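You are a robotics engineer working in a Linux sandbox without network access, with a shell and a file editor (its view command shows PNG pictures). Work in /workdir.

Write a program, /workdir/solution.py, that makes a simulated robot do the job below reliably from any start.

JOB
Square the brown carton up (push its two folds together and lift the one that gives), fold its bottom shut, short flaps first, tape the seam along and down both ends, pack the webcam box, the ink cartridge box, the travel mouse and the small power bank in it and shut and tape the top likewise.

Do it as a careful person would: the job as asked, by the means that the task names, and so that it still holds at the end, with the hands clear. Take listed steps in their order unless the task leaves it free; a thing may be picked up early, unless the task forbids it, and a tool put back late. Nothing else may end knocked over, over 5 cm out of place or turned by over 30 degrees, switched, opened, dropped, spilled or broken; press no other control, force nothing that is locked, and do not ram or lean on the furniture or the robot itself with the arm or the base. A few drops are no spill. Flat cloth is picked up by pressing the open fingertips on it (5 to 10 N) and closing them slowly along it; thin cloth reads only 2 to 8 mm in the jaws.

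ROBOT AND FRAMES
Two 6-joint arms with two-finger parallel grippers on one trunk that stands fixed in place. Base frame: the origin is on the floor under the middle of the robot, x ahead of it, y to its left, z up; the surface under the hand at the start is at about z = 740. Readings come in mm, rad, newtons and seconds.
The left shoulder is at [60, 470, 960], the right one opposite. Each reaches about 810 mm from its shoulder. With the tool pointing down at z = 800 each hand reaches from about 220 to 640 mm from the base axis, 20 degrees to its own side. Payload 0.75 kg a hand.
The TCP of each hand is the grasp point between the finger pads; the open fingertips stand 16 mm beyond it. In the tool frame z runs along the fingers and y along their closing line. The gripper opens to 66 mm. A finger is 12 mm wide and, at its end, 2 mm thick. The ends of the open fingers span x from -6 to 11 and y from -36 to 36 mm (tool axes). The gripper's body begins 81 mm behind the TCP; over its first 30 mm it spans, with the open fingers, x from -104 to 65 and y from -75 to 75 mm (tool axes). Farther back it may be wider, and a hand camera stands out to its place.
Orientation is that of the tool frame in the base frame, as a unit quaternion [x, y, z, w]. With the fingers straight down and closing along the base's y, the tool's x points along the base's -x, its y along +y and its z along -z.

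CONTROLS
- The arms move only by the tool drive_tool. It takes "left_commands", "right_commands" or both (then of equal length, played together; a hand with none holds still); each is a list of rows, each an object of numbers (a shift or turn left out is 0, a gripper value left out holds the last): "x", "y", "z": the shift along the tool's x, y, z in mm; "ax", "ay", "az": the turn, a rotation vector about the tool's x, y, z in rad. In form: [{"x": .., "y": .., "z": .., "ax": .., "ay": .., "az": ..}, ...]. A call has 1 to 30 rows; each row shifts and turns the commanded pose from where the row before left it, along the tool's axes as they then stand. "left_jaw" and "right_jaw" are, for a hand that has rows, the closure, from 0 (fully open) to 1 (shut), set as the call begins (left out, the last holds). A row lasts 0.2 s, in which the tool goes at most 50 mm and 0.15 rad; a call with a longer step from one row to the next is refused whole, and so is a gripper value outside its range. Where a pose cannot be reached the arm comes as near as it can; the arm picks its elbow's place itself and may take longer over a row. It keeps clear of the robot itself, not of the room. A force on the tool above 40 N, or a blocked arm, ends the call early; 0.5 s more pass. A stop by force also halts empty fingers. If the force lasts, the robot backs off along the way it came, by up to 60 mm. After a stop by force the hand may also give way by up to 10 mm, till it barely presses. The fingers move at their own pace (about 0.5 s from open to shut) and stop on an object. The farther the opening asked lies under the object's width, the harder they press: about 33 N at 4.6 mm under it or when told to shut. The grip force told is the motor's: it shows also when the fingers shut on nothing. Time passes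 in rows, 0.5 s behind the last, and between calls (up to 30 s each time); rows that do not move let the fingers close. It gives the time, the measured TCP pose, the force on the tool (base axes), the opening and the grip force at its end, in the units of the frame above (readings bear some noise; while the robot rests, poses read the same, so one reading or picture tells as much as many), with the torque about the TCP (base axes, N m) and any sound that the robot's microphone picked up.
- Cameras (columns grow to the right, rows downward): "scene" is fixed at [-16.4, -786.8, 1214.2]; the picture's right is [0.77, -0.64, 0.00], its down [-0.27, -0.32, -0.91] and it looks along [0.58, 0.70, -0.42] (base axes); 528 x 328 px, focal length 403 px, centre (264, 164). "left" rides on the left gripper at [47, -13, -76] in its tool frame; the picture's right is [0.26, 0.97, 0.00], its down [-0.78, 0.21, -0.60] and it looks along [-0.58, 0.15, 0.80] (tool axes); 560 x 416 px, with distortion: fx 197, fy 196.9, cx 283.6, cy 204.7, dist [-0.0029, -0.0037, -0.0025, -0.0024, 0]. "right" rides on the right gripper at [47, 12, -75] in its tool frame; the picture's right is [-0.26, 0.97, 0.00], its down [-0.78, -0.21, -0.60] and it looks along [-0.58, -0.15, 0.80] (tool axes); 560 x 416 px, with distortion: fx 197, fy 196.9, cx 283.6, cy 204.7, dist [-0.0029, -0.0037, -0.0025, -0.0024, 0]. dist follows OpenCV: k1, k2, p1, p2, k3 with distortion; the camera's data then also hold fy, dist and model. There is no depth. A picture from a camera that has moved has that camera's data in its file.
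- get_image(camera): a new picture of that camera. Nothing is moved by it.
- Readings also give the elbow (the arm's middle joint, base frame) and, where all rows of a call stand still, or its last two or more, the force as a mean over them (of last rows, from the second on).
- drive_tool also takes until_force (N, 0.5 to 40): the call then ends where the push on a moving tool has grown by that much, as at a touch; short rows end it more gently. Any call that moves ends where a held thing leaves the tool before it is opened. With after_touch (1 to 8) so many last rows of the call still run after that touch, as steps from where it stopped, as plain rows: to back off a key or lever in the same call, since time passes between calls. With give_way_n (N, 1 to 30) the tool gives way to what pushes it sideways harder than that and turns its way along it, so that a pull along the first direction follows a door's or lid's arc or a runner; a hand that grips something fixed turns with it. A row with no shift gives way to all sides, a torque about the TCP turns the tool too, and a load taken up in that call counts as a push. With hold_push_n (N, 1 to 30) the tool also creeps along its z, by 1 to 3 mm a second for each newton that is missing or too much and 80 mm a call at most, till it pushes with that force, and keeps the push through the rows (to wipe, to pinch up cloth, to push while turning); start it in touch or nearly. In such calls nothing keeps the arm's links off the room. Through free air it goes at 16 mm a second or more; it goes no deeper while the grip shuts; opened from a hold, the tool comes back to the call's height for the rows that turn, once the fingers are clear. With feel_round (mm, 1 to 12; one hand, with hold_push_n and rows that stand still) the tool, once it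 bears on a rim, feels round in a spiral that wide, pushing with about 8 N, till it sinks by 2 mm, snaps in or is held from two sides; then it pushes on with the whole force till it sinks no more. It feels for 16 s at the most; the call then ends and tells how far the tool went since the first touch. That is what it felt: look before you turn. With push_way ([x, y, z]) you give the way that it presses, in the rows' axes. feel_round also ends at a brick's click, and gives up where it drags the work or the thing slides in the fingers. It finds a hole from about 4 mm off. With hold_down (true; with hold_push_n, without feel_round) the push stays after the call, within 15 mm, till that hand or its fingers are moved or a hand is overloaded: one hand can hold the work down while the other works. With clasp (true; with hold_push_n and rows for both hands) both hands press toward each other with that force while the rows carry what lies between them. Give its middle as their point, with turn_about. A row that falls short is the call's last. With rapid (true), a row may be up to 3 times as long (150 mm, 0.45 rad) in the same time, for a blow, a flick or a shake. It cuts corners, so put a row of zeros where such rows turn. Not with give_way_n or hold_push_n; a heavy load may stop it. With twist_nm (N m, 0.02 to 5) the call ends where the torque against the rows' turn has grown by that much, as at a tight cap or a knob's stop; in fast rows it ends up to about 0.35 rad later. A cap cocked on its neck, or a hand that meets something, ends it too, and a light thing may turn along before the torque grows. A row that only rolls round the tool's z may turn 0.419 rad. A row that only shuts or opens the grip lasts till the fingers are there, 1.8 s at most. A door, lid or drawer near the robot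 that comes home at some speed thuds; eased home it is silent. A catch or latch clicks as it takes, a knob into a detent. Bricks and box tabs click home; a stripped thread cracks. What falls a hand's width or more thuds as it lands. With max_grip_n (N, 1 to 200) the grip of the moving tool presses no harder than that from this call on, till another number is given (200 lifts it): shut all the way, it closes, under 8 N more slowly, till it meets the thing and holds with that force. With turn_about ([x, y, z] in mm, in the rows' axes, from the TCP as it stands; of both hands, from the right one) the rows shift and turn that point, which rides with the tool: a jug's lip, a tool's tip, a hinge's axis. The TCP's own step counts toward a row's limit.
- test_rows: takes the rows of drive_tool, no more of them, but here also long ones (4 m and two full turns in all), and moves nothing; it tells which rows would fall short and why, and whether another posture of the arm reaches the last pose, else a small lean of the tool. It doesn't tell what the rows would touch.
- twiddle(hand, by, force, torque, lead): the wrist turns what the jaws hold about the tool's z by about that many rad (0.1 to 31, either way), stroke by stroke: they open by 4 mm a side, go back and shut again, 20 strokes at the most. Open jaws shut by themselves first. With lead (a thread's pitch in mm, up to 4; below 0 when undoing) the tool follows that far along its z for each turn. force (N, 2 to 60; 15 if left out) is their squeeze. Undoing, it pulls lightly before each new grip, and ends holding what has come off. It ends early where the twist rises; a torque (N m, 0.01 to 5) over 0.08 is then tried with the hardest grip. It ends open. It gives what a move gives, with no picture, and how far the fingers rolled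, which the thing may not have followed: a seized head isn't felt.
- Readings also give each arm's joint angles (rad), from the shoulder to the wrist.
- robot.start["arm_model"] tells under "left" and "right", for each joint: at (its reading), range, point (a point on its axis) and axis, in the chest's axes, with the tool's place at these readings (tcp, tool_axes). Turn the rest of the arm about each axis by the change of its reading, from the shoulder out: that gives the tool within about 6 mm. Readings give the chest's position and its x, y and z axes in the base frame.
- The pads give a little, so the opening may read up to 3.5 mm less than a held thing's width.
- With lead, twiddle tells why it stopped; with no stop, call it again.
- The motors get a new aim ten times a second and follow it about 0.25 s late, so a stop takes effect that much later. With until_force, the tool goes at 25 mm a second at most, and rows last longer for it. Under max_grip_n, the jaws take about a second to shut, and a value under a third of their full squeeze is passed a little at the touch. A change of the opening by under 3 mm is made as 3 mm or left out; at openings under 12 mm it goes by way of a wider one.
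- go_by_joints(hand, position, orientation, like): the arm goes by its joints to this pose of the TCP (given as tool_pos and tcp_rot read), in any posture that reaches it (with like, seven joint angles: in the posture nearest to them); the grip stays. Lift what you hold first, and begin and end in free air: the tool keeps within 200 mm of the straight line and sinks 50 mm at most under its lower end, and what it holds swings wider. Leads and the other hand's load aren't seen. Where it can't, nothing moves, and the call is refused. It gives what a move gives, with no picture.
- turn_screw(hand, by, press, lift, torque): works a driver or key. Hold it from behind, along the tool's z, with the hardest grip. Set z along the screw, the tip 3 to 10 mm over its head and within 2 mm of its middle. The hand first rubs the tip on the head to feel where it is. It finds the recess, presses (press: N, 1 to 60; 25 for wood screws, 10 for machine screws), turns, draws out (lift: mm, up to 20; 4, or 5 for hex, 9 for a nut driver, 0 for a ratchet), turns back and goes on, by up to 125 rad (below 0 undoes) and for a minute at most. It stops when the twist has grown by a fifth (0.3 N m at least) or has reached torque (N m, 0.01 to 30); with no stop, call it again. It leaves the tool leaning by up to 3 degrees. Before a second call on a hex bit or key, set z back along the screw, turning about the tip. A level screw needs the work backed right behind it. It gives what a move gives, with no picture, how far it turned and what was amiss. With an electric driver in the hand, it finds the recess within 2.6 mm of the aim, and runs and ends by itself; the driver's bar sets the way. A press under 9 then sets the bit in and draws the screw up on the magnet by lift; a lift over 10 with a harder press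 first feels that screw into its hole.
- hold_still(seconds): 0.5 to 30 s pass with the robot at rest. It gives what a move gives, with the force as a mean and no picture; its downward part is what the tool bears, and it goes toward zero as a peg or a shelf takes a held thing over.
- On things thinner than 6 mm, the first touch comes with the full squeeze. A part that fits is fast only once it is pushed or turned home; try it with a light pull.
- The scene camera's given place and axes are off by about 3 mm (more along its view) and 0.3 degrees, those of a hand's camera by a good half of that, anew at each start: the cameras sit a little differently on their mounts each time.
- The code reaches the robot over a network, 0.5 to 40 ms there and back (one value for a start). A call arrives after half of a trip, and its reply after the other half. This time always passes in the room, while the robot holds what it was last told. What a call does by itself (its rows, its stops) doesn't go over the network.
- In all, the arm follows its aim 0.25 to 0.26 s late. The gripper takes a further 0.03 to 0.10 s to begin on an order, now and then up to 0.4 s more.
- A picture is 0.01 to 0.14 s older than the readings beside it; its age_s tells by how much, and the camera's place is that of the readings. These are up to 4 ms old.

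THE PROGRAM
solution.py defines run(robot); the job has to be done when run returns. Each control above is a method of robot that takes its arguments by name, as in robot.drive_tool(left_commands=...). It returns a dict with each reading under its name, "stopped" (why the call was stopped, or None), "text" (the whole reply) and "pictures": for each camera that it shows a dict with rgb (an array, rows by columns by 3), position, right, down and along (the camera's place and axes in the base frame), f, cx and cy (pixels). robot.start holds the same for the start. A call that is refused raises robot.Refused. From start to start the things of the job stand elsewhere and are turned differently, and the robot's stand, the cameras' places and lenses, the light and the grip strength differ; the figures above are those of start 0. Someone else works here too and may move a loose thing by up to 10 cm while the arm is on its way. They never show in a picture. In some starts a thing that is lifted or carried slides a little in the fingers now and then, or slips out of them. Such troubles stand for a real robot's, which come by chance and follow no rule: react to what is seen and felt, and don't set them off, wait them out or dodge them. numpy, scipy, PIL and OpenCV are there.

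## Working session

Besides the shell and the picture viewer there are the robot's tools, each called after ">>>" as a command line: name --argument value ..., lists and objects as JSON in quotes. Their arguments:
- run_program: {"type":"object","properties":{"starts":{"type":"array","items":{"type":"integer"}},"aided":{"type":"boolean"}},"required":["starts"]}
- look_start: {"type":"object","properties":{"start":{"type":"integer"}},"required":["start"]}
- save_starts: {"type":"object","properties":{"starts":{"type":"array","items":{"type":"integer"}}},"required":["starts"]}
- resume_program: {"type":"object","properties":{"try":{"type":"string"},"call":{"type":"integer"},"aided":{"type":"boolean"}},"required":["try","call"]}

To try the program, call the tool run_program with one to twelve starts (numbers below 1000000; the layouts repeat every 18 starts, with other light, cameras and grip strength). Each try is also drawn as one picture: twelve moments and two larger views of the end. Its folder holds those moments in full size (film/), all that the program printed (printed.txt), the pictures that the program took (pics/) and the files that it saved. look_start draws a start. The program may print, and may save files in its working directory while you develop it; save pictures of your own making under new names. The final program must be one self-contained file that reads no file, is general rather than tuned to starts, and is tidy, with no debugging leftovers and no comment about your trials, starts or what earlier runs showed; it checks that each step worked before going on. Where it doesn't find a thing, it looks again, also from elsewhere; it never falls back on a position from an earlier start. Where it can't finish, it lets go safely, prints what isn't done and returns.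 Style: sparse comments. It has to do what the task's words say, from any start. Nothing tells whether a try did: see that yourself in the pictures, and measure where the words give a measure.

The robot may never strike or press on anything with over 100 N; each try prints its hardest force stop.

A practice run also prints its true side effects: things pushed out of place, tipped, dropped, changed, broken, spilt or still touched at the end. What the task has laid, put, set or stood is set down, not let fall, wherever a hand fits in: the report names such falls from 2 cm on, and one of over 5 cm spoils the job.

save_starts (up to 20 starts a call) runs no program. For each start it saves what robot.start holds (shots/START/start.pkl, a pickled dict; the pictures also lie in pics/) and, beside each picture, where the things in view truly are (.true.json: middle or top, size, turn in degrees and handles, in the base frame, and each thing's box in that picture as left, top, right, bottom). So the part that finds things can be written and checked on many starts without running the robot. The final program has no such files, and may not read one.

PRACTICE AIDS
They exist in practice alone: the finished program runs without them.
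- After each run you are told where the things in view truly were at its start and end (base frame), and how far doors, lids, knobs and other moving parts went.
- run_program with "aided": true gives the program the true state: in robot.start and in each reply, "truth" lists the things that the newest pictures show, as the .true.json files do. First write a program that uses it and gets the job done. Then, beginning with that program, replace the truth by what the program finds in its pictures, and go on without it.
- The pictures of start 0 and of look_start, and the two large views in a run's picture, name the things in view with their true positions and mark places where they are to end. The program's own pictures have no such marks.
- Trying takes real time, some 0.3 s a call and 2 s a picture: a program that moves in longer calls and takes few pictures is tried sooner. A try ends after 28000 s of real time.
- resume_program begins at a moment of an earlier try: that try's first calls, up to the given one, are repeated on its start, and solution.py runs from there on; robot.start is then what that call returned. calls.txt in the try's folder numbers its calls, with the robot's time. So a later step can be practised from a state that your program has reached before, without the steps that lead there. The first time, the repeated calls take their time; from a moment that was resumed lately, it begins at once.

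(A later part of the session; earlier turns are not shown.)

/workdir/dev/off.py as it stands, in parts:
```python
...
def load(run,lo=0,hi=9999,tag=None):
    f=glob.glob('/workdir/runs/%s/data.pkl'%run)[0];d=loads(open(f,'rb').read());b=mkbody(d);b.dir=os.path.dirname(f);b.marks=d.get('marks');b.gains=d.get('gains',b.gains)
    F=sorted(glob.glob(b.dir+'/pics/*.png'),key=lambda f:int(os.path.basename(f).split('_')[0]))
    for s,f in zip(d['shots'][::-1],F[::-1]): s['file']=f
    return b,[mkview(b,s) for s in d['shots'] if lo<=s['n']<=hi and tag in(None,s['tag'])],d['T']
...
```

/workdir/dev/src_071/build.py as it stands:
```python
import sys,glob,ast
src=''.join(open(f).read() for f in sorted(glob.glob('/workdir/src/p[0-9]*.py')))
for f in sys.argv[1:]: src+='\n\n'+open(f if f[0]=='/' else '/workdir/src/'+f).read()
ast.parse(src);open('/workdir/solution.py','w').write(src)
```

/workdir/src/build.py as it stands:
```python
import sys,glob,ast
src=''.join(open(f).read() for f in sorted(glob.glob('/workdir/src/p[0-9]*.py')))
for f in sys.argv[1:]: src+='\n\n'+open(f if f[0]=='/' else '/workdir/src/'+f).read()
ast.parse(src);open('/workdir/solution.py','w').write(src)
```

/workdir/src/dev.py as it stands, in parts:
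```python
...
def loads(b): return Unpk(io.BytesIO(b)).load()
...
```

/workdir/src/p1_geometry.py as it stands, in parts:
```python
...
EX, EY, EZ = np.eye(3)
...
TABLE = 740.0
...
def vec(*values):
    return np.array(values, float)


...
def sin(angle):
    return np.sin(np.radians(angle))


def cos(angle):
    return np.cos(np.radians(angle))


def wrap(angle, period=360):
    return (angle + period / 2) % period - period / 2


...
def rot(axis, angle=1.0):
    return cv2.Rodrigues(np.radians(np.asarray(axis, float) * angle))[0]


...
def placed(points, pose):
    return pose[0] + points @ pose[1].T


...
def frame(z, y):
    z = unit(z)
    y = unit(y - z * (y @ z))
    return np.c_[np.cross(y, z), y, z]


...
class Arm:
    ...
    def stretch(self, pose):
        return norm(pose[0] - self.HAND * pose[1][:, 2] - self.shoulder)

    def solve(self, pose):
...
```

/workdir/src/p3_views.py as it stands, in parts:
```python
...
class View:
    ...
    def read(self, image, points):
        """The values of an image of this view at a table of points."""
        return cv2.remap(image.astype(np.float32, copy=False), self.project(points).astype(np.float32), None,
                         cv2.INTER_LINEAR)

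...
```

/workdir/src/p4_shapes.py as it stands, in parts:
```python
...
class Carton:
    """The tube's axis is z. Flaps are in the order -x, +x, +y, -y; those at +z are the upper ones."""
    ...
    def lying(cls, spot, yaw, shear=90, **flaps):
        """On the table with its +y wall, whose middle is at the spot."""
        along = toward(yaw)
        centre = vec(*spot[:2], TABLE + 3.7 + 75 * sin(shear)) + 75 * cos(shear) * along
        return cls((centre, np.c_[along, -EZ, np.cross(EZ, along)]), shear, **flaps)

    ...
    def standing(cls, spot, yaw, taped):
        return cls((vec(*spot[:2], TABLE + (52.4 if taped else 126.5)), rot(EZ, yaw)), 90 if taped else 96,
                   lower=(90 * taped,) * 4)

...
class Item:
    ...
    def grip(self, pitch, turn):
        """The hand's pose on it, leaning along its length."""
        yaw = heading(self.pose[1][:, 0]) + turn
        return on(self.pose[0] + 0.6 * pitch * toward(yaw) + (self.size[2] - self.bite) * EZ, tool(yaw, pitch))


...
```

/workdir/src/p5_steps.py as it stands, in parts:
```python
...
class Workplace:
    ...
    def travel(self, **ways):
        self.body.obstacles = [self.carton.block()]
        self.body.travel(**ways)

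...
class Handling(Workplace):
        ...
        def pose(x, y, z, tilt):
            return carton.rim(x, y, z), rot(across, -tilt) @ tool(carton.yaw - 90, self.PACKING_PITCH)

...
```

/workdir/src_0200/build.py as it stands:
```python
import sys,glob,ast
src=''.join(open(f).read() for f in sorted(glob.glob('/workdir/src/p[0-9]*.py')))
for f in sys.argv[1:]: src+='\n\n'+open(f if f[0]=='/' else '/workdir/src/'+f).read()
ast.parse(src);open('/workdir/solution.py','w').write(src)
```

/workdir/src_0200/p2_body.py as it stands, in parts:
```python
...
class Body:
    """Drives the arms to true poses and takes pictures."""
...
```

```bash
cd /workdir; export OMP_NUM_THREADS=1 OPENBLAS_NUM_THREADS=1; diff <(sed -n '/def take_gun/,/def see_gun_in_hand/p' src_0200/p5_steps.py) <(sed -n '/def take_gun/,/def see_gun_in_hand/p' src/p5_steps.py); dev/l.sh 080_start60 clear | head -50; cat dev/l.sh dev/s.sh; cat dev/dry2.py
```

```text
8c8
<             gun, quality = fit(body.look('right', 'scene'), GUN, self.gun, sliding(12, 5))
---
>             gun, quality = fit(body.look('right', 'scene'), GUN, self.gun, np.diag(vec(12, 12, 6, 0, 0, 5))[[0, 1, 2, 5]])
22,23c22,23
<         self.held, self.gun_home = self.in_hand(52), self.gun_home or self.gun
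<         body.load['right'] = placed(np.concatenate([lump.points for lump in GUN]), self.held)
---
>         self.held, self.gun_home = self.in_hand(40), self.gun_home or self.gun
>         body.load['right'] = placed(GUN_POINTS, self.held)
25c25
<         self.travel(right=self.ASIDE)
---
>         self.travel(right=ASIDE['right'])
27,30c27
<     def pivoted(self, angle):
<         return joined((np.zeros(3), rot(EY, -angle)), self.held)
< 
<     def see_gun_in_hand(self, views, anew):
---
>     def see_gun_in_hand(self, views):
#### /workdir/runs/080_start60/log.txt

== clear call 29 clock 29.6 real 184
 35 64s item small 140 ([315.0,231.0],54) ('err',[3.0,-1.0],-1,0)
 39 71s still True q 0.70 [ 2.7 -0.5]
 50 89s item small 140 ([510.0,281.0],-1) ('err',[4.0,-3.0],-1,0)
 52 91s item ink ca 140 ([555.0,164.0],163) ('err',[3.0,-4.0],0,0)
 56 95s still True q 0.71 [ 3.2 -4.2]
 67 114s item ink ca 140 ([318.0,267.0],-1) ('err',[5.0,-1.0],-1,0)
 69 116s item travel 140 ([378.0,101.0],158) ('err',[2.0,-2.0],-1,0)
 73 121s still True q 0.77 [ 1.7 -1.7]
 85 143s item travel 140 ([427.0,395.0],-89) ('err',[5.0,-3.0],0,0)
 87 146s item webcam 140 ([582.0,73.0],-2) ('err',[3.0,-4.0],-1,0)
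 92 152s still False q 0.54 [ 2.8 -3.6]
 95 156s item webcam 140 ([581.0,73.0],-2) ('err',[2.0,-4.0],-1,0)
 99 161s still False q 0.48 [ 2.5 -3.6]
 102 165s item webcam 140 ([581.0,74.0],-2) ('err',[2.0,-3.0],-1,0)
 107 171s still False q 0.50 [ 2.3 -3.1]
 110 175s item webcam 140 ([581.0,73.0],-2) ('err',[2.0,-4.0],-1,0)
 114 180s still False q 0.53 [ 2. -4.]
 117 184s item webcam 140 ([582.0,73.0],-2) ('err',[3.0,-4.0],-1,0)
 122 190s still False q 0.51 [ 2.7 -3.7]
 125 194s item webcam 140 ([582.0,73.0],-2) ('err',[3.0,-4.0],-1,0)
 130 200s still False q 0.52 [ 3.1 -3.5]
 133 204s item webcam 140 ([581.0,73.0],-2) ('err',[2.0,-4.0],-1,0)
 137 209s still False q 0.52 [ 2.4 -3.7]
 138 210s SETBACK the webcam box could not be gripped @ clear_table:1156 park:1146 pick:1110
 153 228s item webcam 140 ([581.0,73.0],-2) ('err',[2.0,-4.0],-1,0)
 158 234s still False q 0.52 [ 2.4 -3.7]
 161 238s item webcam 140 ([581.0,73.0],-2) ('err',[2.0,-4.0],-1,0)
 166 244s still False q 0.51 [ 2.4 -3.7]
 169 248s item webcam 140 ([580.0,75.0],-2) ('err',[1.0,-2.0],-1,0)
 173 253s still False q 0.50 [ 1. -2.4]
 176 257s item webcam 140 ([581.0,74.0],-1) ('err',[2.0,-3.0],0,0)
 180 262s still False q 0.50 [ 2.4 -2.7]
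 183 266s item webcam 140 ([581.0,73.0],-2) ('err',[2.0,-4.0],-1,0)
 187 271s still False q 0.51 [ 2.1 -3.9]
 190 276s item webcam 140 ([582.0,73.0],-2) ('err',[3.0,-4.0],-1,0)
 195 281s still False q 0.53 [ 2.8 -3.6]
 198 285s item webcam 140 ([581.0,74.0],-2) ('err',[2.0,-3.0],-1,0)
 203 291s still False q 0.50 [ 2.5 -3.5]
 204 293s SETBACK the webcam box could not be gripped @ clear_table:1156 park:1146 pick:1110
 219 311s item webcam 140 ([582.0,73.0],-2) ('err',[3.0,-4.0],-1,0)
 224 317s still False q 0.52 [ 2.7 -3.7]
 227 320s item webcam 140 ([581.0,73.0],-1) ('err',[2.0,-4.0],0,0)
 232 326s still False q 0.52 [ 2.5 -3.6]
 235 331s item webcam 140 ([581.0,73.0],-1) ('err',[2.0,-4.0],0,0)
 240 336s still False q 0.54 [ 1.9 -3.8]
 243 341s item webcam 140 ([581.0,74.0],-3) ('err',[2.0,-3.0],-2,0)
 248 346s still False q 0.51 [ 2.4 -3.5]
#!/bin/bash
# l.sh RUN [from-step]
for f in /workdir/runs/$1*/log.txt; do echo "#### $f"; awk -v s="$2" 's==""||f||$0~"^== "s" "{f=1;print}' $f | grep -v '^  File\|^    [~^]\|^    [a-z]\|^ *[~^]*$' | sed 's/ cpu [0-9.]*//; s/ tilt 0//; s/ lo \[0, 0, 0, 0\]//; s/  */ /g; s/, /,/g' | awk '/^ err/{printf " %s",$0;next}{printf "\n%s",$0}' | cut -c1-210; echo; done
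#!/bin/bash
for f in /workdir/runs/$1*/log.txt; do echo "#### $(basename $(dirname $f))"; grep -E '^==|SETBACK|BAD|!!|FAILED|DONE|GAVE|^end|Error|packed|tape ' $f | sed 's/ cpu [0-9.]*//; s/ tilt 0//; s/ lo \[.*//; s/  */ /g; s/, /,/g; s/ clock [0-9.]*//; s/ real [0-9]*//' | awk '/^==/{printf " [%s %s]",$2,$4;next}{printf "\n%s",substr($0,1,170)}'; echo; done
exec(open('/workdir/dev/off.py').read())
import traceback
class Kin:
    def __init__(s,start):
        s.start=dict(start);s.r=dict(start);s.arms={h:Arm(h) for h in HANDS};s.Q={h:[] for h in HANDS};s.t=0;s.job=None;s.gap=999
    def drive_tool(s,**kw):
        r=dict(s.r,stopped=None,text='heard: rip');P={}
        for h in HANDS:
            p=vec(*r[h+'_tool_pos']),Rotation.from_quat(r[h+'_tcp_rot']).as_matrix();P[h]=[p]
            for row in kw.get(h+'_commands',[]):
                d=vec(*row.values());assert norm(d[:3])<=50 and norm(d[3:])<=.15,d
                p=p[0]+p[1]@d[:3],p[1]@rot(np.degrees(d[3:]));q=s.arms[h].solve(p);s.Q[h].append(np.r_[q,s.arms[h].stretch(p),placed(HAND_POINTS,p)[:,2].min()-740]);P[h].append(p)
            r[h+'_tool_pos']=p[0];r[h+'_tcp_rot']=Rotation.from_matrix(p[1]).as_quat();r[h+'_joint angles']=np.radians(np.insert(s.arms[h].solve(p),2,0))
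            if h+'_jaw' in kw: r[h+'_opening']=max(66*(1-kw[h+'_jaw']),s.w if h=='left' else 19)
        n=max(map(len,P.values()));s.t+=.5+.2*(n-1)
        for i in range(0,n,2):
            a,b=(placed(HAND_POINTS[::4],P[h][min(i,len(P[h])-1)]) for h in HANDS)
            if norm(a.mean(0)-b.mean(0))<330: s.gap=min(s.gap,np.linalg.norm(a[:,None]-b[None],axis=2).min())
        s.r=r;return r
    def hold_still(s,seconds): s.t+=seconds;return s.r
    def report(s,tag):
        o=[]
        for h,Q in s.Q.items():
            if Q: Q=np.array(Q);o.append('%s q2<%.0f q3<%.0f q4 %.0f..%.0f q5>%.0f q6 %.0f..%.0f str %.0f low %.0f jump %.0f'%(h[0],Q[:,1].max(),Q[:,2].max(),Q[:,3].min(),Q[:,3].max(),Q[:,4].min(),Q[:,5].min(),Q[:,5].max(),Q[:,6].max(),Q[:,7].min(),np.abs(np.diff(Q[:,:6],axis=0)).max() if len(Q)>1 else 0))
        print('%-17s t%4.0f gap %3.0f'%(tag,s.t,s.gap),' | '.join(o));s.Q={h:[] for h in HANDS};s.gap=999
class Dry(Job):
    def locate(s,views,*g,**k):
        s.carton=g[0] if g else s.carton;return s.carton
    def see_shear(s,views,shears): return s.carton.shear
    def see_flaps(s,views,idx,angles=0): return min(s.carton.upper[i] for i in idx)
    def see_item(s,name,views,reach): s.body.robot.w=s.items[name].size[1];return s.items[name]
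    def see_gun_in_hand(s,*a): return s.held
    def follow(s,*a): pass
    def lag(s,*a): return 0
    def still_there(s,*a): return True
    def is_packed(s,n): s.travel(left=s.left.gaze(s.carton.rim(0, 0, -10), 330, 14));return True
    def tape_cover(s,v): s.body.robot.report(' check');return [50,216,50]
    def pop(s,lean):
        Job.pop(s,lean);s.carton=s.carton.sheared(10);return True
    def raise_walls(s):
        s.see_shear=lambda *a:85;Job.raise_walls(s);s.carton=s.carton.sheared(85)
def mk(st,verbose):
    f='/workdir/v/stock%d.pkl'%st
    b,V,T=load('05[67]_start%d'%st) if not os.path.exists(f) else (None,)*3
    if b:
        j=Job(FakeRobot(b.reply));j.body=b;j.take_stock(V);pickle.dump(({k:v for k,v in j.__dict__.items() if k not in('body','left','right')},b.reply),open(f,'wb'))
    d,rep=pickle.load(open(f,'rb'));k=Kin(rep);k.w=0;j=Dry(k);j.__dict__.update(d);j.packed=set();j.backdrop=np.zeros((0,3));j.body.look=lambda *c:[None]*len(c);j.body.SAG=np.zeros(3)
    for n in verbose:
        def wrapf(f,n=n):
            def g(*a,**kw):
                k.report('  ..') if any(k.Q.values()) and 0 else None
                r=f(*a,**kw);k.report(' '+n);return r
            return g
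        setattr(j,n,wrapf(getattr(j,n)))
    return j,k
if 'LIB' not in globals():
    upto=sys.argv[1]
    for st in map(int,sys.argv[2:]):
        j,k=mk(st,'drag pop slide stow fold_short_flaps fold_long_flaps take_gun tape_far_end tape_top tape_near_end'.split() if upto=='tidy' else ['drag']);print('start',st)
        find_gun=lambda *a:j.gun
        fit=lambda v,l,p,*a:(p,1)
        Carton.evidence=lambda s,*a:s.shear;Carton.fitted=lambda s,*a:(s,1)
        for n,(_,f) in list(zip(NAMES,j.steps()))[1:]:
            try: any(f() for _ in range(3)) or print('NOT DONE')
            except Exception as e: print(n,'FAILED',traceback.format_exc()[-600:]);break
            k.report(n)
            if n=='clear': print('    ',[(i.name[:3],i.pose[0][:2].round().tolist(),round(heading(i.pose[1][:,0]))) for i in j.items.values()])
            if n==upto: break
```

```bash
cd /workdir; export OMP_NUM_THREADS=1 OPENBLAS_NUM_THREADS=1; dev/l.sh 080_start66 tip | head -14; dev/l.sh 080_start69 tip | head -14; cat > dev/k4.py <<'E'
exec(open('/workdir/dev/off.py').read())
A=Arm('left')
for f in sorted(glob.glob('/workdir/runs/0[78]*/data.pkl')):
    d=loads(open(f,'rb').read())
    for tag in('stand','stand2'):
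        M=[m for m in d['marks'] if m['tag']==tag and m['what']=='locate' and not m['carton'].upright]
        if len(M)>0:
            c=M[-1]['carton'];print(f.split('/')[-2],tag,c.pose[0],round(c.yaw),round(c.shear))
E
python dev/k4.py | tail -50
```

```text
#### /workdir/runs/080_start66/log.txt

== tip call 508 clock 690.9 real 1209
 512 692s locate q 0.44 [385.3 -78.9 866.5] yaw -28.4 sh 90 up [90,90,90,90]  err [-4.4 1.5] -0.2
 529 719s locate q 0.20 [ 425.8 -147.5 818.7] yaw -0.6 sh 90 up [0,0,0,0] lo [90,90,90,90]  err [-2.4 0.5] -0.1
== stand2 call 529 clock 719.2 real 1242
 533 722s locate q 0.58 [ 427. -147.3 818.7] yaw -0.3 sh 90 up [0,0,0,0] lo [90,90,90,90]  err [-1. 0.8] 0.3
 !! 541 741.0 ["left hand out of reach,approached as far as the arm can: row 1 (row 1: the arm can't take that pose"]
 541 741s SETBACK a pose was out of reach @ <lambda>:1806 stand_up:1319 reorient:1315 lift_by_flap:1350 grip:357
 554 757s locate q 0.52 [384.2 -29.2 792.4] yaw -31.1 sh 90 up [0,0,0,0] lo [90,90,90,90]  err [-1. -1.7] 1.1
== pack call 554 clock 757.0 real 1277
 558 760s locate q 0.47 [384.9 -28.4 792.4] yaw -32.0 sh 90 up [0,0,0,0] lo [90,90,90,90]  err [-0.3 -0.9] 0.3
 560 764s item ink ca 140 ([317.0,276.0],9) ('err',[-3.0,-0.0],0,0)
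 562 765s item ink ca 140 ([317.0,276.0],10) ('err',[-3.0,0.0],1,0)
#### /workdir/runs/080_start69/log.txt

== tip call 538 clock 707.8 real 1252
 542 710s locate q 0.45 [367.9 -70.7 866.5] yaw -32.0 sh 90 up [90,90,90,90]  err [-4.3 1.7] -0.4
 558 735s locate q 0.17 [ 411. -149.4 818.7] yaw 0.4 sh 90 up [0,0,0,0] lo [90,90,90,90]  err [-2. 1.6] 0.4
== stand2 call 558 clock 734.7 real 1284
 562 737s locate q 0.55 [ 412. -149.6 818.7] yaw 0.5 sh 90 up [0,0,0,0] lo [90,90,90,90]  err [-1. 1.4] 0.5
 !! 569 756.7 ["left hand out of reach,approached as far as the arm can: row 1 (row 1: the arm can't take that pose"]
 569 757s SETBACK a pose was out of reach @ <lambda>:1806 stand_up:1319 reorient:1315 lift_by_flap:1350 grip:357
 582 773s locate q 0.53 [387.5 -26.1 792.4] yaw -31.3 sh 90 up [0,0,0,0] lo [90,90,90,90]  err [-2. -0.1] 1.1
== pack call 582 clock 772.8 real 1321
 586 776s locate q 0.47 [389.1 -25.5 792.4] yaw -32.0 sh 90 up [0,0,0,0] lo [90,90,90,90]  err [-0.4 0.5] 0.4
 588 780s item ink ca 140 ([380.0,447.0],-115) ('err',[-5.0,1.0],1,0)
 590 782s item ink ca 140 ([380.0,447.0],-114) ('err',[-5.0,1.0],2,0)
072_start18 stand [403.  -76.7 818.4] -89 85
072_start23 stand [386.1 -77.  818.7] -92 88
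072_start26 stand [388.5 -80.6 817.8] -90 81
072_start32 stand [384.6 -70.4 818.7] -87 88
072_start35 stand [390.7 -94.5 817.8] -88 81
075_start36 stand [396.4 -67.3 818.4] -93 85
075_start36 stand2 [ 434.7 -150.5  818.7] 0 90
075_start38 stand [403.6 -64.  818.4] -90 85
075_start38 stand2 [ 428.6 -144.7  818.7] -1 90
075_start39 stand [390.1 -86.  817.8] -89 81
075_start41 stand [398.3 -60.3 818.4] -95 85
075_start41 stand2 [ 426.3 -145.8  818.7] -2 90
075_start43 stand [397.2 -70.8 817.8] -89 81
075_start43 stand2 [ 432.9 -152.6  818.7] -1 90
075_start45 stand [395.8 -50.7 818.4] -93 85
075_start45 stand2 [ 422.5 -147.9  818.7] -3 90
075_start49 stand [413.3 -47.6 818.4] -92 85
075_start49 stand2 [ 431.2 -149.5  818.7] -1 90
080_start55 stand [384.8 -68.  818.4] -90 85
080_start55 stand2 [ 439.6 -152.2  818.7] -5 90
080_start57 stand [402.2 -87.  817.8] -89 81
080_start58 stand [395.5 -84.4 817.8] -87 81
080_start58 stand2 [ 424.6 -146.   818.7] -1 90
080_start62 stand [392.1 -73.3 817.8] -87 81
080_start62 stand2 [ 418.6 -153.5  818.7] -3 90
080_start64 stand [400.6 -50.8 818.4] -90 85
080_start64 stand2 [ 426.  -152.3  818.7] -3 90
080_start66 stand [385.5 -69.4 818.4] -92 85
080_start66 stand2 [ 427.  -147.3  818.7] 0 90
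080_start69 stand [384.2 -59.4 817.8] -94 81
080_start69 stand2 [ 412.  -149.6  818.7] 1 90
```

```bash
cd /workdir; export OMP_NUM_THREADS=1 OPENBLAS_NUM_THREADS=1; sed -n '535,543p' runs/080_start66/calls.txt | cut -c1-200; cat > dev/k5.py <<'E'
exec(open('/workdir/dev/off.py').read())
A=Arm('left')
def path(lying,standing,lean_end=10,sk=0):
        along, outward = lying.pose[1][:, 0], (1 if standing.lower[0] else -1) * lying.pose[1][:, 2]
        hinge = lying.pose[0] + 77 * sin(lying.shear) * EZ + 75 * cos(lying.shear) * along + 50.5 * outward
        foot = standing.pose[0][2] - TABLE
        def pinch(bend, lean, back=0):
            flap = cos(bend) * outward + sin(bend) * EZ
            fingers = sin(lean) * along - cos(lean) * flap
            return hinge + 50 * flap - back * fingers, frame(fingers, np.cross(along, fingers))
        def carried(share, lift=25, back=0):
            turn = rot(EZ, share ** 1.3 * wrap(standing.yaw - 4 - lying.yaw)) @ rot(np.cross(outward, EZ), 90 * share)
            centre = lying.pose[0] + share * (standing.pose[0] - foot / 7 * EX - lying.pose[0]) - 30 * sin(180 * share) * EX
            centre[2] = TABLE + 77 * cos(90 * share) + foot * sin(90 * share) + lift
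            position, rotation = pinch(20 - 18 * share, 22 + 10 * share, back)
            return centre + turn @ (position - lying.pose[0]), turn @ rotation
        for p in [pinch(20,22,70)]+[carried(s) for s in (0,.15,.3,.45,.6,.8,1)]+[carried(1,-2),carried(1,0,90)]: print(p[0].round(),p[1][:,2].round(2)*100,A.solve(p).round(),round(A.stretch(p)))
for x in(375,400):
    st=vec(x,-30,TABLE)
    print('taped');path(Carton.lying(st+vec(50,-118,0),0,lower=(90,)*4),Carton.standing(st+10*EY,-28,True))
print('untaped');path(Carton.lying(vec(385,-60,0),-90,85),Carton.standing(st-30*EY,-28,False))
E
python dev/k5.py
```

```text
535 727.6 s drive_tool
536 728.5 s drive_tool
537 730.1 s drive_tool
538 732.2 s drive_tool
539 738.1 s drive_tool
540 739.6 s drive_tool
541 741.0 s drive_tool
542 741.0 s get_image
543 741.1 s get_image
taped
[399.  10. 935.] [ 37. -87. -32.] [ 47.  24. 111. 142.  31. -70.] 390
[425. -51. 936.] [ 37. -87. -32.] [ 50.  33.  94. 137.  24. -63.] 453
[406. -55. 964.] [ 36. -81. -47.] [ 53.  27.  91.  87.  11. -17.] 466
[389. -62. 982.] [ 34. -72. -60.] [56. 26. 84. 22. 19. 43.] 489
[373. -72. 989.] [ 33. -62. -71.] [59. 28. 75.  4. 32. 55.] 514
[359. -81. 983.] [ 34. -51. -79.] [63. 31. 67. -5. 44. 56.] 536
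[342. -88. 959.] [ 38. -37. -85.] [ 67.  37.  60. -15.  54.  52.] 552
[326. -87. 918.] [ 47. -26. -85.] [ 71.  41.  61. -26.  56.  49.] 549
[326. -87. 891.] [ 47. -26. -85.] [ 71.  42.  64. -27.  53.  51.] 544
[284. -64. 969.] [ 47. -26. -85.] [ 75.  31.  69. -26.  60.  51.] 531
taped
[424.  10. 935.] [ 37. -87. -32.] [ 45.  26. 107. 136.  31. -65.] 408
[450. -51. 936.] [ 37. -87. -32.] [ 48.  35.  90. 129.  23. -56.] 470
[431. -55. 964.] [ 36. -81. -47.] [51. 30. 86. 79. 14. -9.] 481
[414. -62. 982.] [ 34. -72. -60.] [54. 29. 79. 25. 21. 39.] 503
[398. -72. 989.] [ 33. -62. -71.] [57. 31. 71.  6. 34. 51.] 526
[384. -81. 983.] [ 34. -51. -79.] [60. 34. 62. -3. 46. 52.] 547
[367. -88. 959.] [ 38. -37. -85.] [ 64.  40.  55. -13.  55.  48.] 562
[351. -87. 918.] [ 47. -26. -85.] [ 69.  43.  57. -24.  57.  45.] 558
[351. -87. 891.] [ 47. -26. -85.] [ 69.  44.  60. -25.  53.  47.] 552
[309. -64. 969.] [ 47. -26. -85.] [ 72.  32.  66. -25.  60.  48.] 538
untaped
[227. -47. 934.] [ 87. -37. -32.] [ 91.  31.  97. -88.  61.  42.] 444
[288. -73. 936.] [ 87. -37. -32.] [ 84.  36.  89. -90.  55.  37.] 473
[298. -78. 981.] [ 82. -33. -47.] [ 81.  32.  79. -70.  54.  20.] 502
[ 315.  -81. 1016.] [ 75. -27. -60.] [ 78.  32.  66. -52.  60.   8.] 537
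[ 338.  -76. 1036.] [ 67. -23. -71.] [ 74.  35.  53. -39.  67.   3.] 565
[ 366.  -63. 1043.] [ 58. -21. -79.] [ 69.  37.  45. -29.  73.   5.] 580
[ 403.  -34. 1030.] [ 48. -24. -85.] [ 62.  35.  50. -19.  69.  14.] 572
[429.   3. 992.] [ 43. -31. -85.] [ 55.  29.  68. -13.  54.  29.] 534
[429.   3. 965.] [ 43. -31. -85.] [ 55.  30.  71. -14.  49.  30.] 524
[ 390.   31. 1043.] [ 43. -31. -85.] [ 57.  18.  75. -14.  58.  30.] 516
```

```bash
cd /workdir; export OMP_NUM_THREADS=1 OPENBLAS_NUM_THREADS=1; cat > dev/k6.py <<'E'
exec(open('/workdir/dev/off.py').read())
for run,n in(('080_start66',542),('080_start69',570)):
    d=loads(open('/workdir/runs/%s/data.pkl'%run,'rb').read());S={s['n']:s for s in d['shots']}
    r=S[n]['reply'];print(np.degrees(r['left_joint angles']),r['left_tool_pos'],r['text'][:700])
import pickle
s=pickle.load(open(glob.glob('/workdir/shots/*/start.pkl')[0],'rb'))
for j in s['arm_model']['left']['joints'] if 'joints' in s['arm_model']['left'] else s['arm_model']['left']: print(j)
E
python dev/k6.py
```

```text
[ 71.2  41.4   0.   62.3 -28.4  51.8  49.6] [330.9, -94.7, 911.7] clock: 741.0
left_tool_pos: [330.9, -94.7, 911.7]
left_tcp_rot: [0.283, 0.91, -0.07, 0.294]
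left_force: [0.9, -5.4, 1.4]
left_mean force: [-1.19, 2.93, -0.38]
left_moment: [0.09, 0.1, 0.16]
left_opening: 40.5
left_finger_force: 0.0
left_joint angles: [1.243, 0.723, 0.0, 1.087, -0.496, 0.904, 0.866]
left_elbow: [138.2, 240.0, 1146.0]
left hand out of reach, approached as far as the arm can: row 1 (row 1: the arm can't take that pose from this posture; short by 0.0 mm and 0.052 rad)
right_tool_pos: [275.8, -295.5, 1108.1]
right_tcp_rot: [-0.315, 0.901, 0.104, 0.281]
right_force: [-1.0, -0.3, -1.6]
right_mean force: [-1.49, -0.11, -0.87]
right_moment: [-0.03, 0.07, 0.03]
right_opening: 65.9
rig
[ 71.4  41.8   0.   61.7 -29.8  51.3  54.7] [332.9, -98.5, 913.3] clock: 756.7
left_tool_pos: [332.9, -98.5, 913.3]
left_tcp_rot: [0.249, 0.917, -0.083, 0.302]
left_force: [-2.8, 7.1, -0.7]
left_mean force: [-1.7, 5.34, -0.13]
left_moment: [-0.01, -0.06, 0.02]
left_opening: 40.3
left_finger_force: 0.1
left_joint angles: [1.246, 0.73, 0.0, 1.077, -0.52, 0.895, 0.955]
left_elbow: [138.1, 237.9, 1143.9]
left hand out of reach, approached as far as the arm can: row 1 (row 1: the arm can't take that pose from this posture; short by 0.0 mm and 0.052 rad)
right_tool_pos: [267.1, -305.6, 1109.8]
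right_tcp_rot: [-0.332, 0.892, 0.105, 0.287]
right_force: [-2.5, 0.0, -0.1]
right_mean force: [-2.4, 0.15, -1.32]
right_moment: [-0.04, 0.05, -0.02]
right_opening: 65.9
ri
at
range
point
axis
slides
tcp
tool_axes
```

```bash
cd /workdir; export OMP_NUM_THREADS=1 OPENBLAS_NUM_THREADS=1; cat > src/x3.py <<'E'

def run(robot):
    b=Body(robot);A=b.arms['left']
    b.travel(right=(vec(275.8,-295.5,1108.1),Rotation.from_quat([-0.315, 0.901, 0.104, 0.281]).as_matrix()))
    R=Rotation.from_quat([0.283, 0.91, -0.07, 0.294]).as_matrix()
    print(placed(vec((-118,0,-120),(60,0,-85),(0,75,-85),(0,-75,-85),(0,0,-200)),(vec(331,-95,912),R)))
    b.travel(left=(vec(360,-95,930),R),left_jaw=1)
    for jaw in (1,0):
        b.grip('left',66-66*jaw)
        for d in ((-29,0,-23),(-45,0,-23),(-60,0,-23),(-90,0,-23),(-29,-30,-23),(-29,0,-60),(-29,-60,-23)):
            v=b.aim['left'][1].T@vec(*d)/10
            r=robot.test_rows(left_commands=[dict(x=float(v[0]),y=float(v[1]),z=float(v[2]))]*10)
            print(jaw,d,r['text'][:330].replace('\n',' | '))
E
python src/build.py x3.py
```

```text
(no output)
```

>>> run_program --starts '[66]' --aided true

```text
start 66: the program ran to its end; ended at 9 s after 18 calls; force stops 0; side effects: none; picture: runs/081_start66/film.png
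truly, at the start (base frame, mm): brown carton middle [378.0, -85.0, 742.0], turned -90.0 degrees; webcam box middle [570.0, 50.0, 765.0], turned 130.0 degrees; brown carton inside top [333.0, -85.0, 818.0], turned -90.0 degrees; ink cartridge box middle [380.0, 220.0, 764.0], turned 66.0 degrees; travel mouse middle [430.0, 61.0, 756.0], turned 87.0 degrees; small power bank middle [529.0, 251.0, 751.0], turned -70.0 degrees; brown carton back wall middle [378.0, -235.0, 751.0], turned to 178.0 degrees (shut 90.0, open 0.0); brown carton back top flap middle [467.0, -235.0, 751.0], turned to 0.0 degrees (shut 90.0, open 0.0); brown carton left wall middle [378.0, -50.0, 748.0], turned to 2.0 degrees (shut 90.0, open 0.0); brown carton back bottom flap middle [289.0, -235.0, 751.0], turned to 0.0 degrees (shut 90.0, open 0.0); brown carton front top flap middle [467.0, -85.0, 742.0], turned to 0.0 degrees (shut 90.0, open 0.0); brown carton front bottom flap middle [289.0, -85.0, 742.0], turned to 0.0 degrees (shut 90.0, open 0.0); brown carton left top flap middle [463.0, -50.0, 748.0], turned to 0.0 degrees (shut 90.0, open 0.0); brown carton left bottom flap middle [293.0, -50.0, 748.0], turned to 0.0 degrees (shut 90.0, open 0.0); blue tape gun middle [412.0, -486.0, 769.0], turned 10.0 degrees; leaflet middle [777.0, -160.0, 873.0], turned -90.0 degrees
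truly, at the end (base frame, mm): brown carton middle [378.0, -85.0, 742.0], turned -90.0 degrees; webcam box middle [570.0, 50.0, 765.0], turned 130.0 degrees; brown carton inside top [333.0, -85.0, 818.0], turned -90.0 degrees; ink cartridge box middle [380.0, 220.0, 764.0], turned 66.0 degrees; travel mouse middle [430.0, 61.0, 756.0], turned 87.0 degrees; small power bank middle [529.0, 251.0, 751.0], turned -70.0 degrees; brown carton left wall middle [378.0, -50.0, 748.0], turned to 2.0 degrees (shut 90.0, open 0.0); brown carton left bottom flap middle [293.0, -50.0, 748.0], turned to 0.0 degrees (shut 90.0, open 0.0); brown carton front bottom flap middle [289.0, -85.0, 742.0], turned to 0.0 degrees (shut 90.0, open 0.0); brown carton left top flap middle [463.0, -50.0, 748.0], turned to 0.0 degrees (shut 90.0, open 0.0); brown carton front top flap middle [467.0, -85.0, 742.0], turned to 0.0 degrees (shut 90.0, open 0.0); brown carton back wall middle [378.0, -235.0, 751.0], turned to 178.0 degrees (shut 90.0, open 0.0); brown carton back bottom flap middle [289.0, -235.0, 751.0], turned to 0.0 degrees (shut 90.0, open 0.0); brown carton back top flap middle [467.0, -235.0, 751.0], turned to 0.0 degrees (shut 90.0, open 0.0); blue tape gun middle [412.0, -486.0, 769.0], turned 10.0 degrees; leaflet middle [777.0, -160.0, 873.0], turned -90.0 degrees
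truly, parts that move: brown carton back wall turns from 90 (shut) to 0 (open) degrees: 178 at the start, 178 to 178 on the way, 178 at the end; brown carton back top flap turns from 90 (shut) to 0 (open) degrees: 0 at the start, 0 to 0 on the way, 0 at the end; brown carton left wall turns from 90 (shut) to 0 (open) degrees: 2 at the start, 2 to 2 on the way, 2 at the end; brown carton back bottom flap turns from 90 (shut) to 0 (open) degrees: 0 at the start, 0 to 0 on the way, 0 at the end; brown carton front top flap turns from 90 (shut) to 0 (open) degrees: 0 at the start, 0 to 0 on the way, 0 at the end; brown carton front bottom flap turns from 90 (shut) to 0 (open) degrees: 0 at the start, 0 to 0 on the way, 0 at the end; brown carton left top flap turns from 90 (shut) to 0 (open) degrees: 0 at the start, 0 to 0 on the way, 0 at the end; brown carton left bottom flap turns from 90 (shut) to 0 (open) degrees: 0 at the start, 0 to 0 on the way, 0 at the end
[[ 350.19796904 -115.67353993 1077.91576999]
 [ 248.85838273  -41.56727946  946.96711438]
 [ 330.60221105   -7.76920037  984.39219129]
 [ 247.12956154 -132.26038368  978.53881094]
 [ 231.86090893  -36.21127536 1075.44823791]]
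1 (-29, 0, -23) every row is in reach
1 (-45, 0, -23) every row is in reach
1 (-60, 0, -23) every row is in reach
1 (-90, 0, -23) every row is in reach
1 (-29, -30, -23) every row is in reach
1 (-29, 0, -60) every row is in reach
1 (-29, -60, -23) every row is in reach
0 (-29, 0, -23) every row is in reach
0 (-45, 0, -23) every row is in reach
0 (-60, 0, -23) every row is in reach
0 (-90, 0, -23) every row is in reach
0 (-29, -30, -23) every row is in reach
0 (-29, 0, -60) every row is in reach
0 (-29, -60, -23) every row is in reach
```

```bash
cd /workdir; grep -h ' tape \[' runs/080*/log.txt | cut -c1-60; dev/l.sh 080_start58 seal | grep -v '^ b ' | head -32; dev/l.sh 080_start62 seal2 | grep -v '^ b ' | head -32
```

```text
  366 489s tape [36, 212, 4]
  422 578s tape [40, 212, 4]
  543 732s tape [44, 212, 56]
  898 1170s tape [40, 204, 4]
  992 1293s tape [104, 204, 4]
  396 564s tape [4, 4, 4]
  569 768s tape [40, 208, 4]
  627 856s tape [40, 204, 4]
  685 945s tape [40, 204, 4]
  382 492s tape [32, 212, 64]
  749 946s tape [88, 212, 100]
  361 470s tape [36, 212, 64]
  715 910s tape [76, 212, 108]
  316 431s tape [36, 212, 4]
  436 588s tape [56, 212, 64]
  816 1066s tape [80, 212, 4]
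  912 1195s tape [72, 212, 4]
  310 430s tape [40, 92, 4]
  384 532s tape [56, 96, 4]
  504 687s tape [60, 212, 56]
  292 408s tape [4, 4, 4]
  386 528s tape [4, 4, 4]
  534 704s tape [44, 212, 56]
  864 1129s tape [40, 184, 4]
#### /workdir/runs/080_start58/log.txt

== seal call 262 clock 342.3 real 652
 266 345s locate q 0.51 [379.4 -77.7 866.5] yaw -31.7 sh 90 up [90,90,90,90]  err [-1.6 -3.1] 0.1
 270 349s gun at [ 357.8 -548.2] -10 true [362.0,-544.0,769.0]
 285 378s gun q 0.66 seen [116. 30. 60.] was [116. -13. 52.] piv 40/52 lean 3 side 11  err true [118. 32. 57.] box [-1. -3.] -0.1
 293 385s gun q 0.51 seen [145. 2. 15.] was [145. 2. 15.] piv 52/52 lean -10 side 1  err true [147. 2. 11.] box [-1. -3.] -0.3
 297 389s roll [124,-27,-10,[-5.0,0.0]] rip [116. 1. -28.] op 21.8  err true [125. -1. -34.] box [-1. -3.] -0.2
 299 391s roll [124,0,-10,[-7.0,0.0]] rip [105. -0. 1.] op 22.9  err true [127. -3. -12.] box [-1. -4.] -0.3
 301 392s roll [124,22.0,-10,[-8.0,0.0]] rip [67. 8. 32.] op 21.6  err true [71. 6. 25.] box [-1. -4.] -0.3
 307 396s gun q 0.64 seen [96. -1. 35.] was [96. -2. 37.] piv 52/53 lean 0 side 2  err true [103. -3. 31.] box [-2. -4.] -0.1
 311 400s roll [92,12,0,[0,-15]] - [103. 6. 15.] op 21.6
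 312 402s roll [25,12,0,[0,-15]] rip [40. 3. 14.] op 21.6
 315 406s gun q 0.55 seen [ 46. -10. 15.] was [46. 2. 14.] piv 53/49 lean 2 side -1  err true [38. -7. 12.] box [-7. 0.] -0.2
 319 408s gun q 0.60 seen [45. -0. 26.] was [45. -1. 28.] piv 49/49 lean -0 side 3  err true [39. 2. 25.] box [-7. 0.] -0.0
 323 413s roll [35,12,0,[0,-15]] rip [42. 9. 13.] op 21.8
 324 415s roll [-39,12,0,[0,-15]] rip [-29. 6. 13.] op 21.8
 326 415s gun q 0.59 seen [-29. -6. 8.] was [-29. 6. 13.] piv 49/46 lean 2 side -3  err true [-38. 3. 12.] box [-7. 0.] 0.5
 330 418s gun q 0.57 seen [-28. 3. 30.] was [-28. 0. 29.] piv 46/47 lean -0 side 4  err true [-37. 7. 34.] box [-7. 0.] -0.2
 334 422s roll [-29,12,0,[0,-15]] rip [-19. 5. 9.] op 21.8
 335 425s roll [-100,12,0,[0,-15]] rip [-85. 6. 9.] op 21.8
 336 426s roll [-120.0,12,0,[0,-15]] rip [-113. 4. 8.] op 21.8  err true [-103. 2. 13.] box [ 3. -7.] -0.1
 341 432s gun q 0.57 seen [-156. 2. 11.] was [-154. 1. 11.] piv 47/47 lean 80 side 2  err true [-153. 1. 7.] box [ 2. -5.] 0.2
 350 443s roll [-124,-14,80,[10.0,0.0]] rip [-113. -2. -13.] op 23.1  err true [-123. -5. -32.] box [-3. -3.] -0.3
 352 444s roll [-124,-35.0,80,[10.0,0.0]] rip [-111. 0. -27.] op 23.3  err true [-125. -9. -49.] box [-3. -3.] -0.3
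 357 446s gun q 0.57 seen [-149. -0. -35.] was [-147. 2. -35.] piv 47/46 lean 80 side 1  err true [-157. -10. -57.] box [-1. -5.] -0.0
 360 450s roll [-124,-28,80,[11.0,0.0]] - [-115. 3. -24.] op 23.5  err true [-125. -9. -48.] box [-3. -6.] -0.4
 362 452s roll [-124,-56.0,80,[11.0,0.0]] - [-113. 3. -38.] op 23.5  err true [-125. -11. -63.] box [-3. -6.] -0.4
 !! 366 458.6 ['heard: snap']
 382 492s locate q 0.39 [383.3 -74.8 866.5] yaw -30.9 sh 90 up [90,90,90,90]  err [ 0.2 -4.2] -0.0
 382 492s tape [32,212,64]
== tip call 386 clock 495.2 real 906
#### /workdir/runs/080_start62/log.txt

== seal2 call 617 clock 782.0 real 1381
 621 785s locate q 0.61 [359.6 -58.8 792.4] yaw -30.4 sh 90 up [90,90,90,90] lo [90,90,90,90]  err [-2.3 -3.2] -0.7
 625 788s gun at [ 419. -510.6] 13 true [424.0,-508.0,769.0]
 639 816s gun q 0.63 seen [119. -7. 63.] was [119. -11. 58.] piv 40/41 lean 3 side 0  err true [119. -8. 63.] box [-3. -1.] -1.5
 647 824s gun q 0.54 seen [141. -1. 7.] was [141. -1. 7.] piv 41/41 lean -30 side -0  err true [143. -3. 6.] box [-2. -3.] -1.2
 650 827s roll [124,-27,-30,[-5.0,0.0]] rip [120. -3. -36.] op 21.8  err true [126. -3. -42.] box [-3. -3.] -1.0
 652 829s roll [124,0,-30,[-7.0,0.0]] rip [107. -1. -12.] op 23.1  err true [126. -3. -31.] box [-3. -3.] -1.0
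 654 830s roll [124,28.0,-30,[-8.0,0.0]] rip [103. 2. 21.] op 23.5  err true [124. -0. 1.] box [-3. -3.] -1.0
 660 834s gun q 0.57 seen [98. -3. 27.] was [98. -2. 29.] piv 41/40 lean -0 side 2  err true [102. -2. 26.] box [-4. -2.] -0.0
 664 839s roll [92,12,0,[0,-15]] - [100. 4. 12.] op 21.8
 665 841s roll [25,12,0,[0,-15]] rip [37. 4. 12.] op 21.8
 668 845s gun q 0.55 seen [35. -2. 13.] was [35. 5. 12.] piv 40/39 lean 3 side -0  err true [36. 0. 12.] box [-3. -3.] -0.4
 669 847s roll [-39,12,0,[0,-15]] rip [-28. 4. 13.] op 21.8
 671 847s gun q 0.58 seen [-28. 2. 13.] was [-28. 3. 13.] piv 39/38 lean 3 side 2  err true [-28. 5. 13.] box [-3. -3.] -1.4
 672 850s roll [-100,12,0,[0,-15]] rip [-85. 2. 13.] op 21.8
 673 851s roll [-120.0,12,0,[0,-15]] rip [-105. 0. 13.] op 21.8
 678 857s gun q 0.55 seen [-142. 5. 8.] was [-143. 3. 9.] piv 38/39 lean 64 side 4  err true [-142. 9. 8.] box [-3. -3.] -1.0
 684 866s roll [-124,-14,64,[6.0,0.0]] rip [-119. 1. -19.] op 22.0  err true [-123. 5. -25.] box [-4. -2.] -1.6
 686 867s roll [-124,-26.0,64,[6.0,0.0]] - [-116. 1. -25.] op 22.2  err true [-124. 6. -35.] box [-4. -2.] -1.6
 691 869s gun q 0.49 seen [-139. -10. -28.] was [-143. 1. -26.] piv 39/36 lean 64 side 2  err true [-151. 5. -35.] box [-3. -3.] -1.7
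 693 872s roll [-124,-28,64,[7.0,0.0]] rip [-112. 0. -30.] op 22.2  err true [-125. 14. -41.] box [-3. -3.] -1.7
 695 873s roll [-124,-38.0,64,[7.0,0.0]] - [-110. 0. -37.] op 22.4  err true [-125. 17. -49.] box [-3. -3.] -1.7
 !! 700 879.7 ['heard: snap']
 715 910s locate q 0.49 [359.6 -58.1 792.4] yaw -30.0 sh 90 up [90,90,90,90] lo [90,90,90,90]  err [-2.3 -2.1] -0.4
 715 910s tape [76,212,108]
== tidy call 719 clock 914.0 real 1625
 723 918s gun at [ 414.4 -511.3] 12 true [420.0,-509.0,769.0]
DONE [361.9 -55.2 792.5] yaw -29.5 sh 89 up [90,90,90,90] lo [90,90,90,90]
end call 723 clock 917.5 real 1631
```

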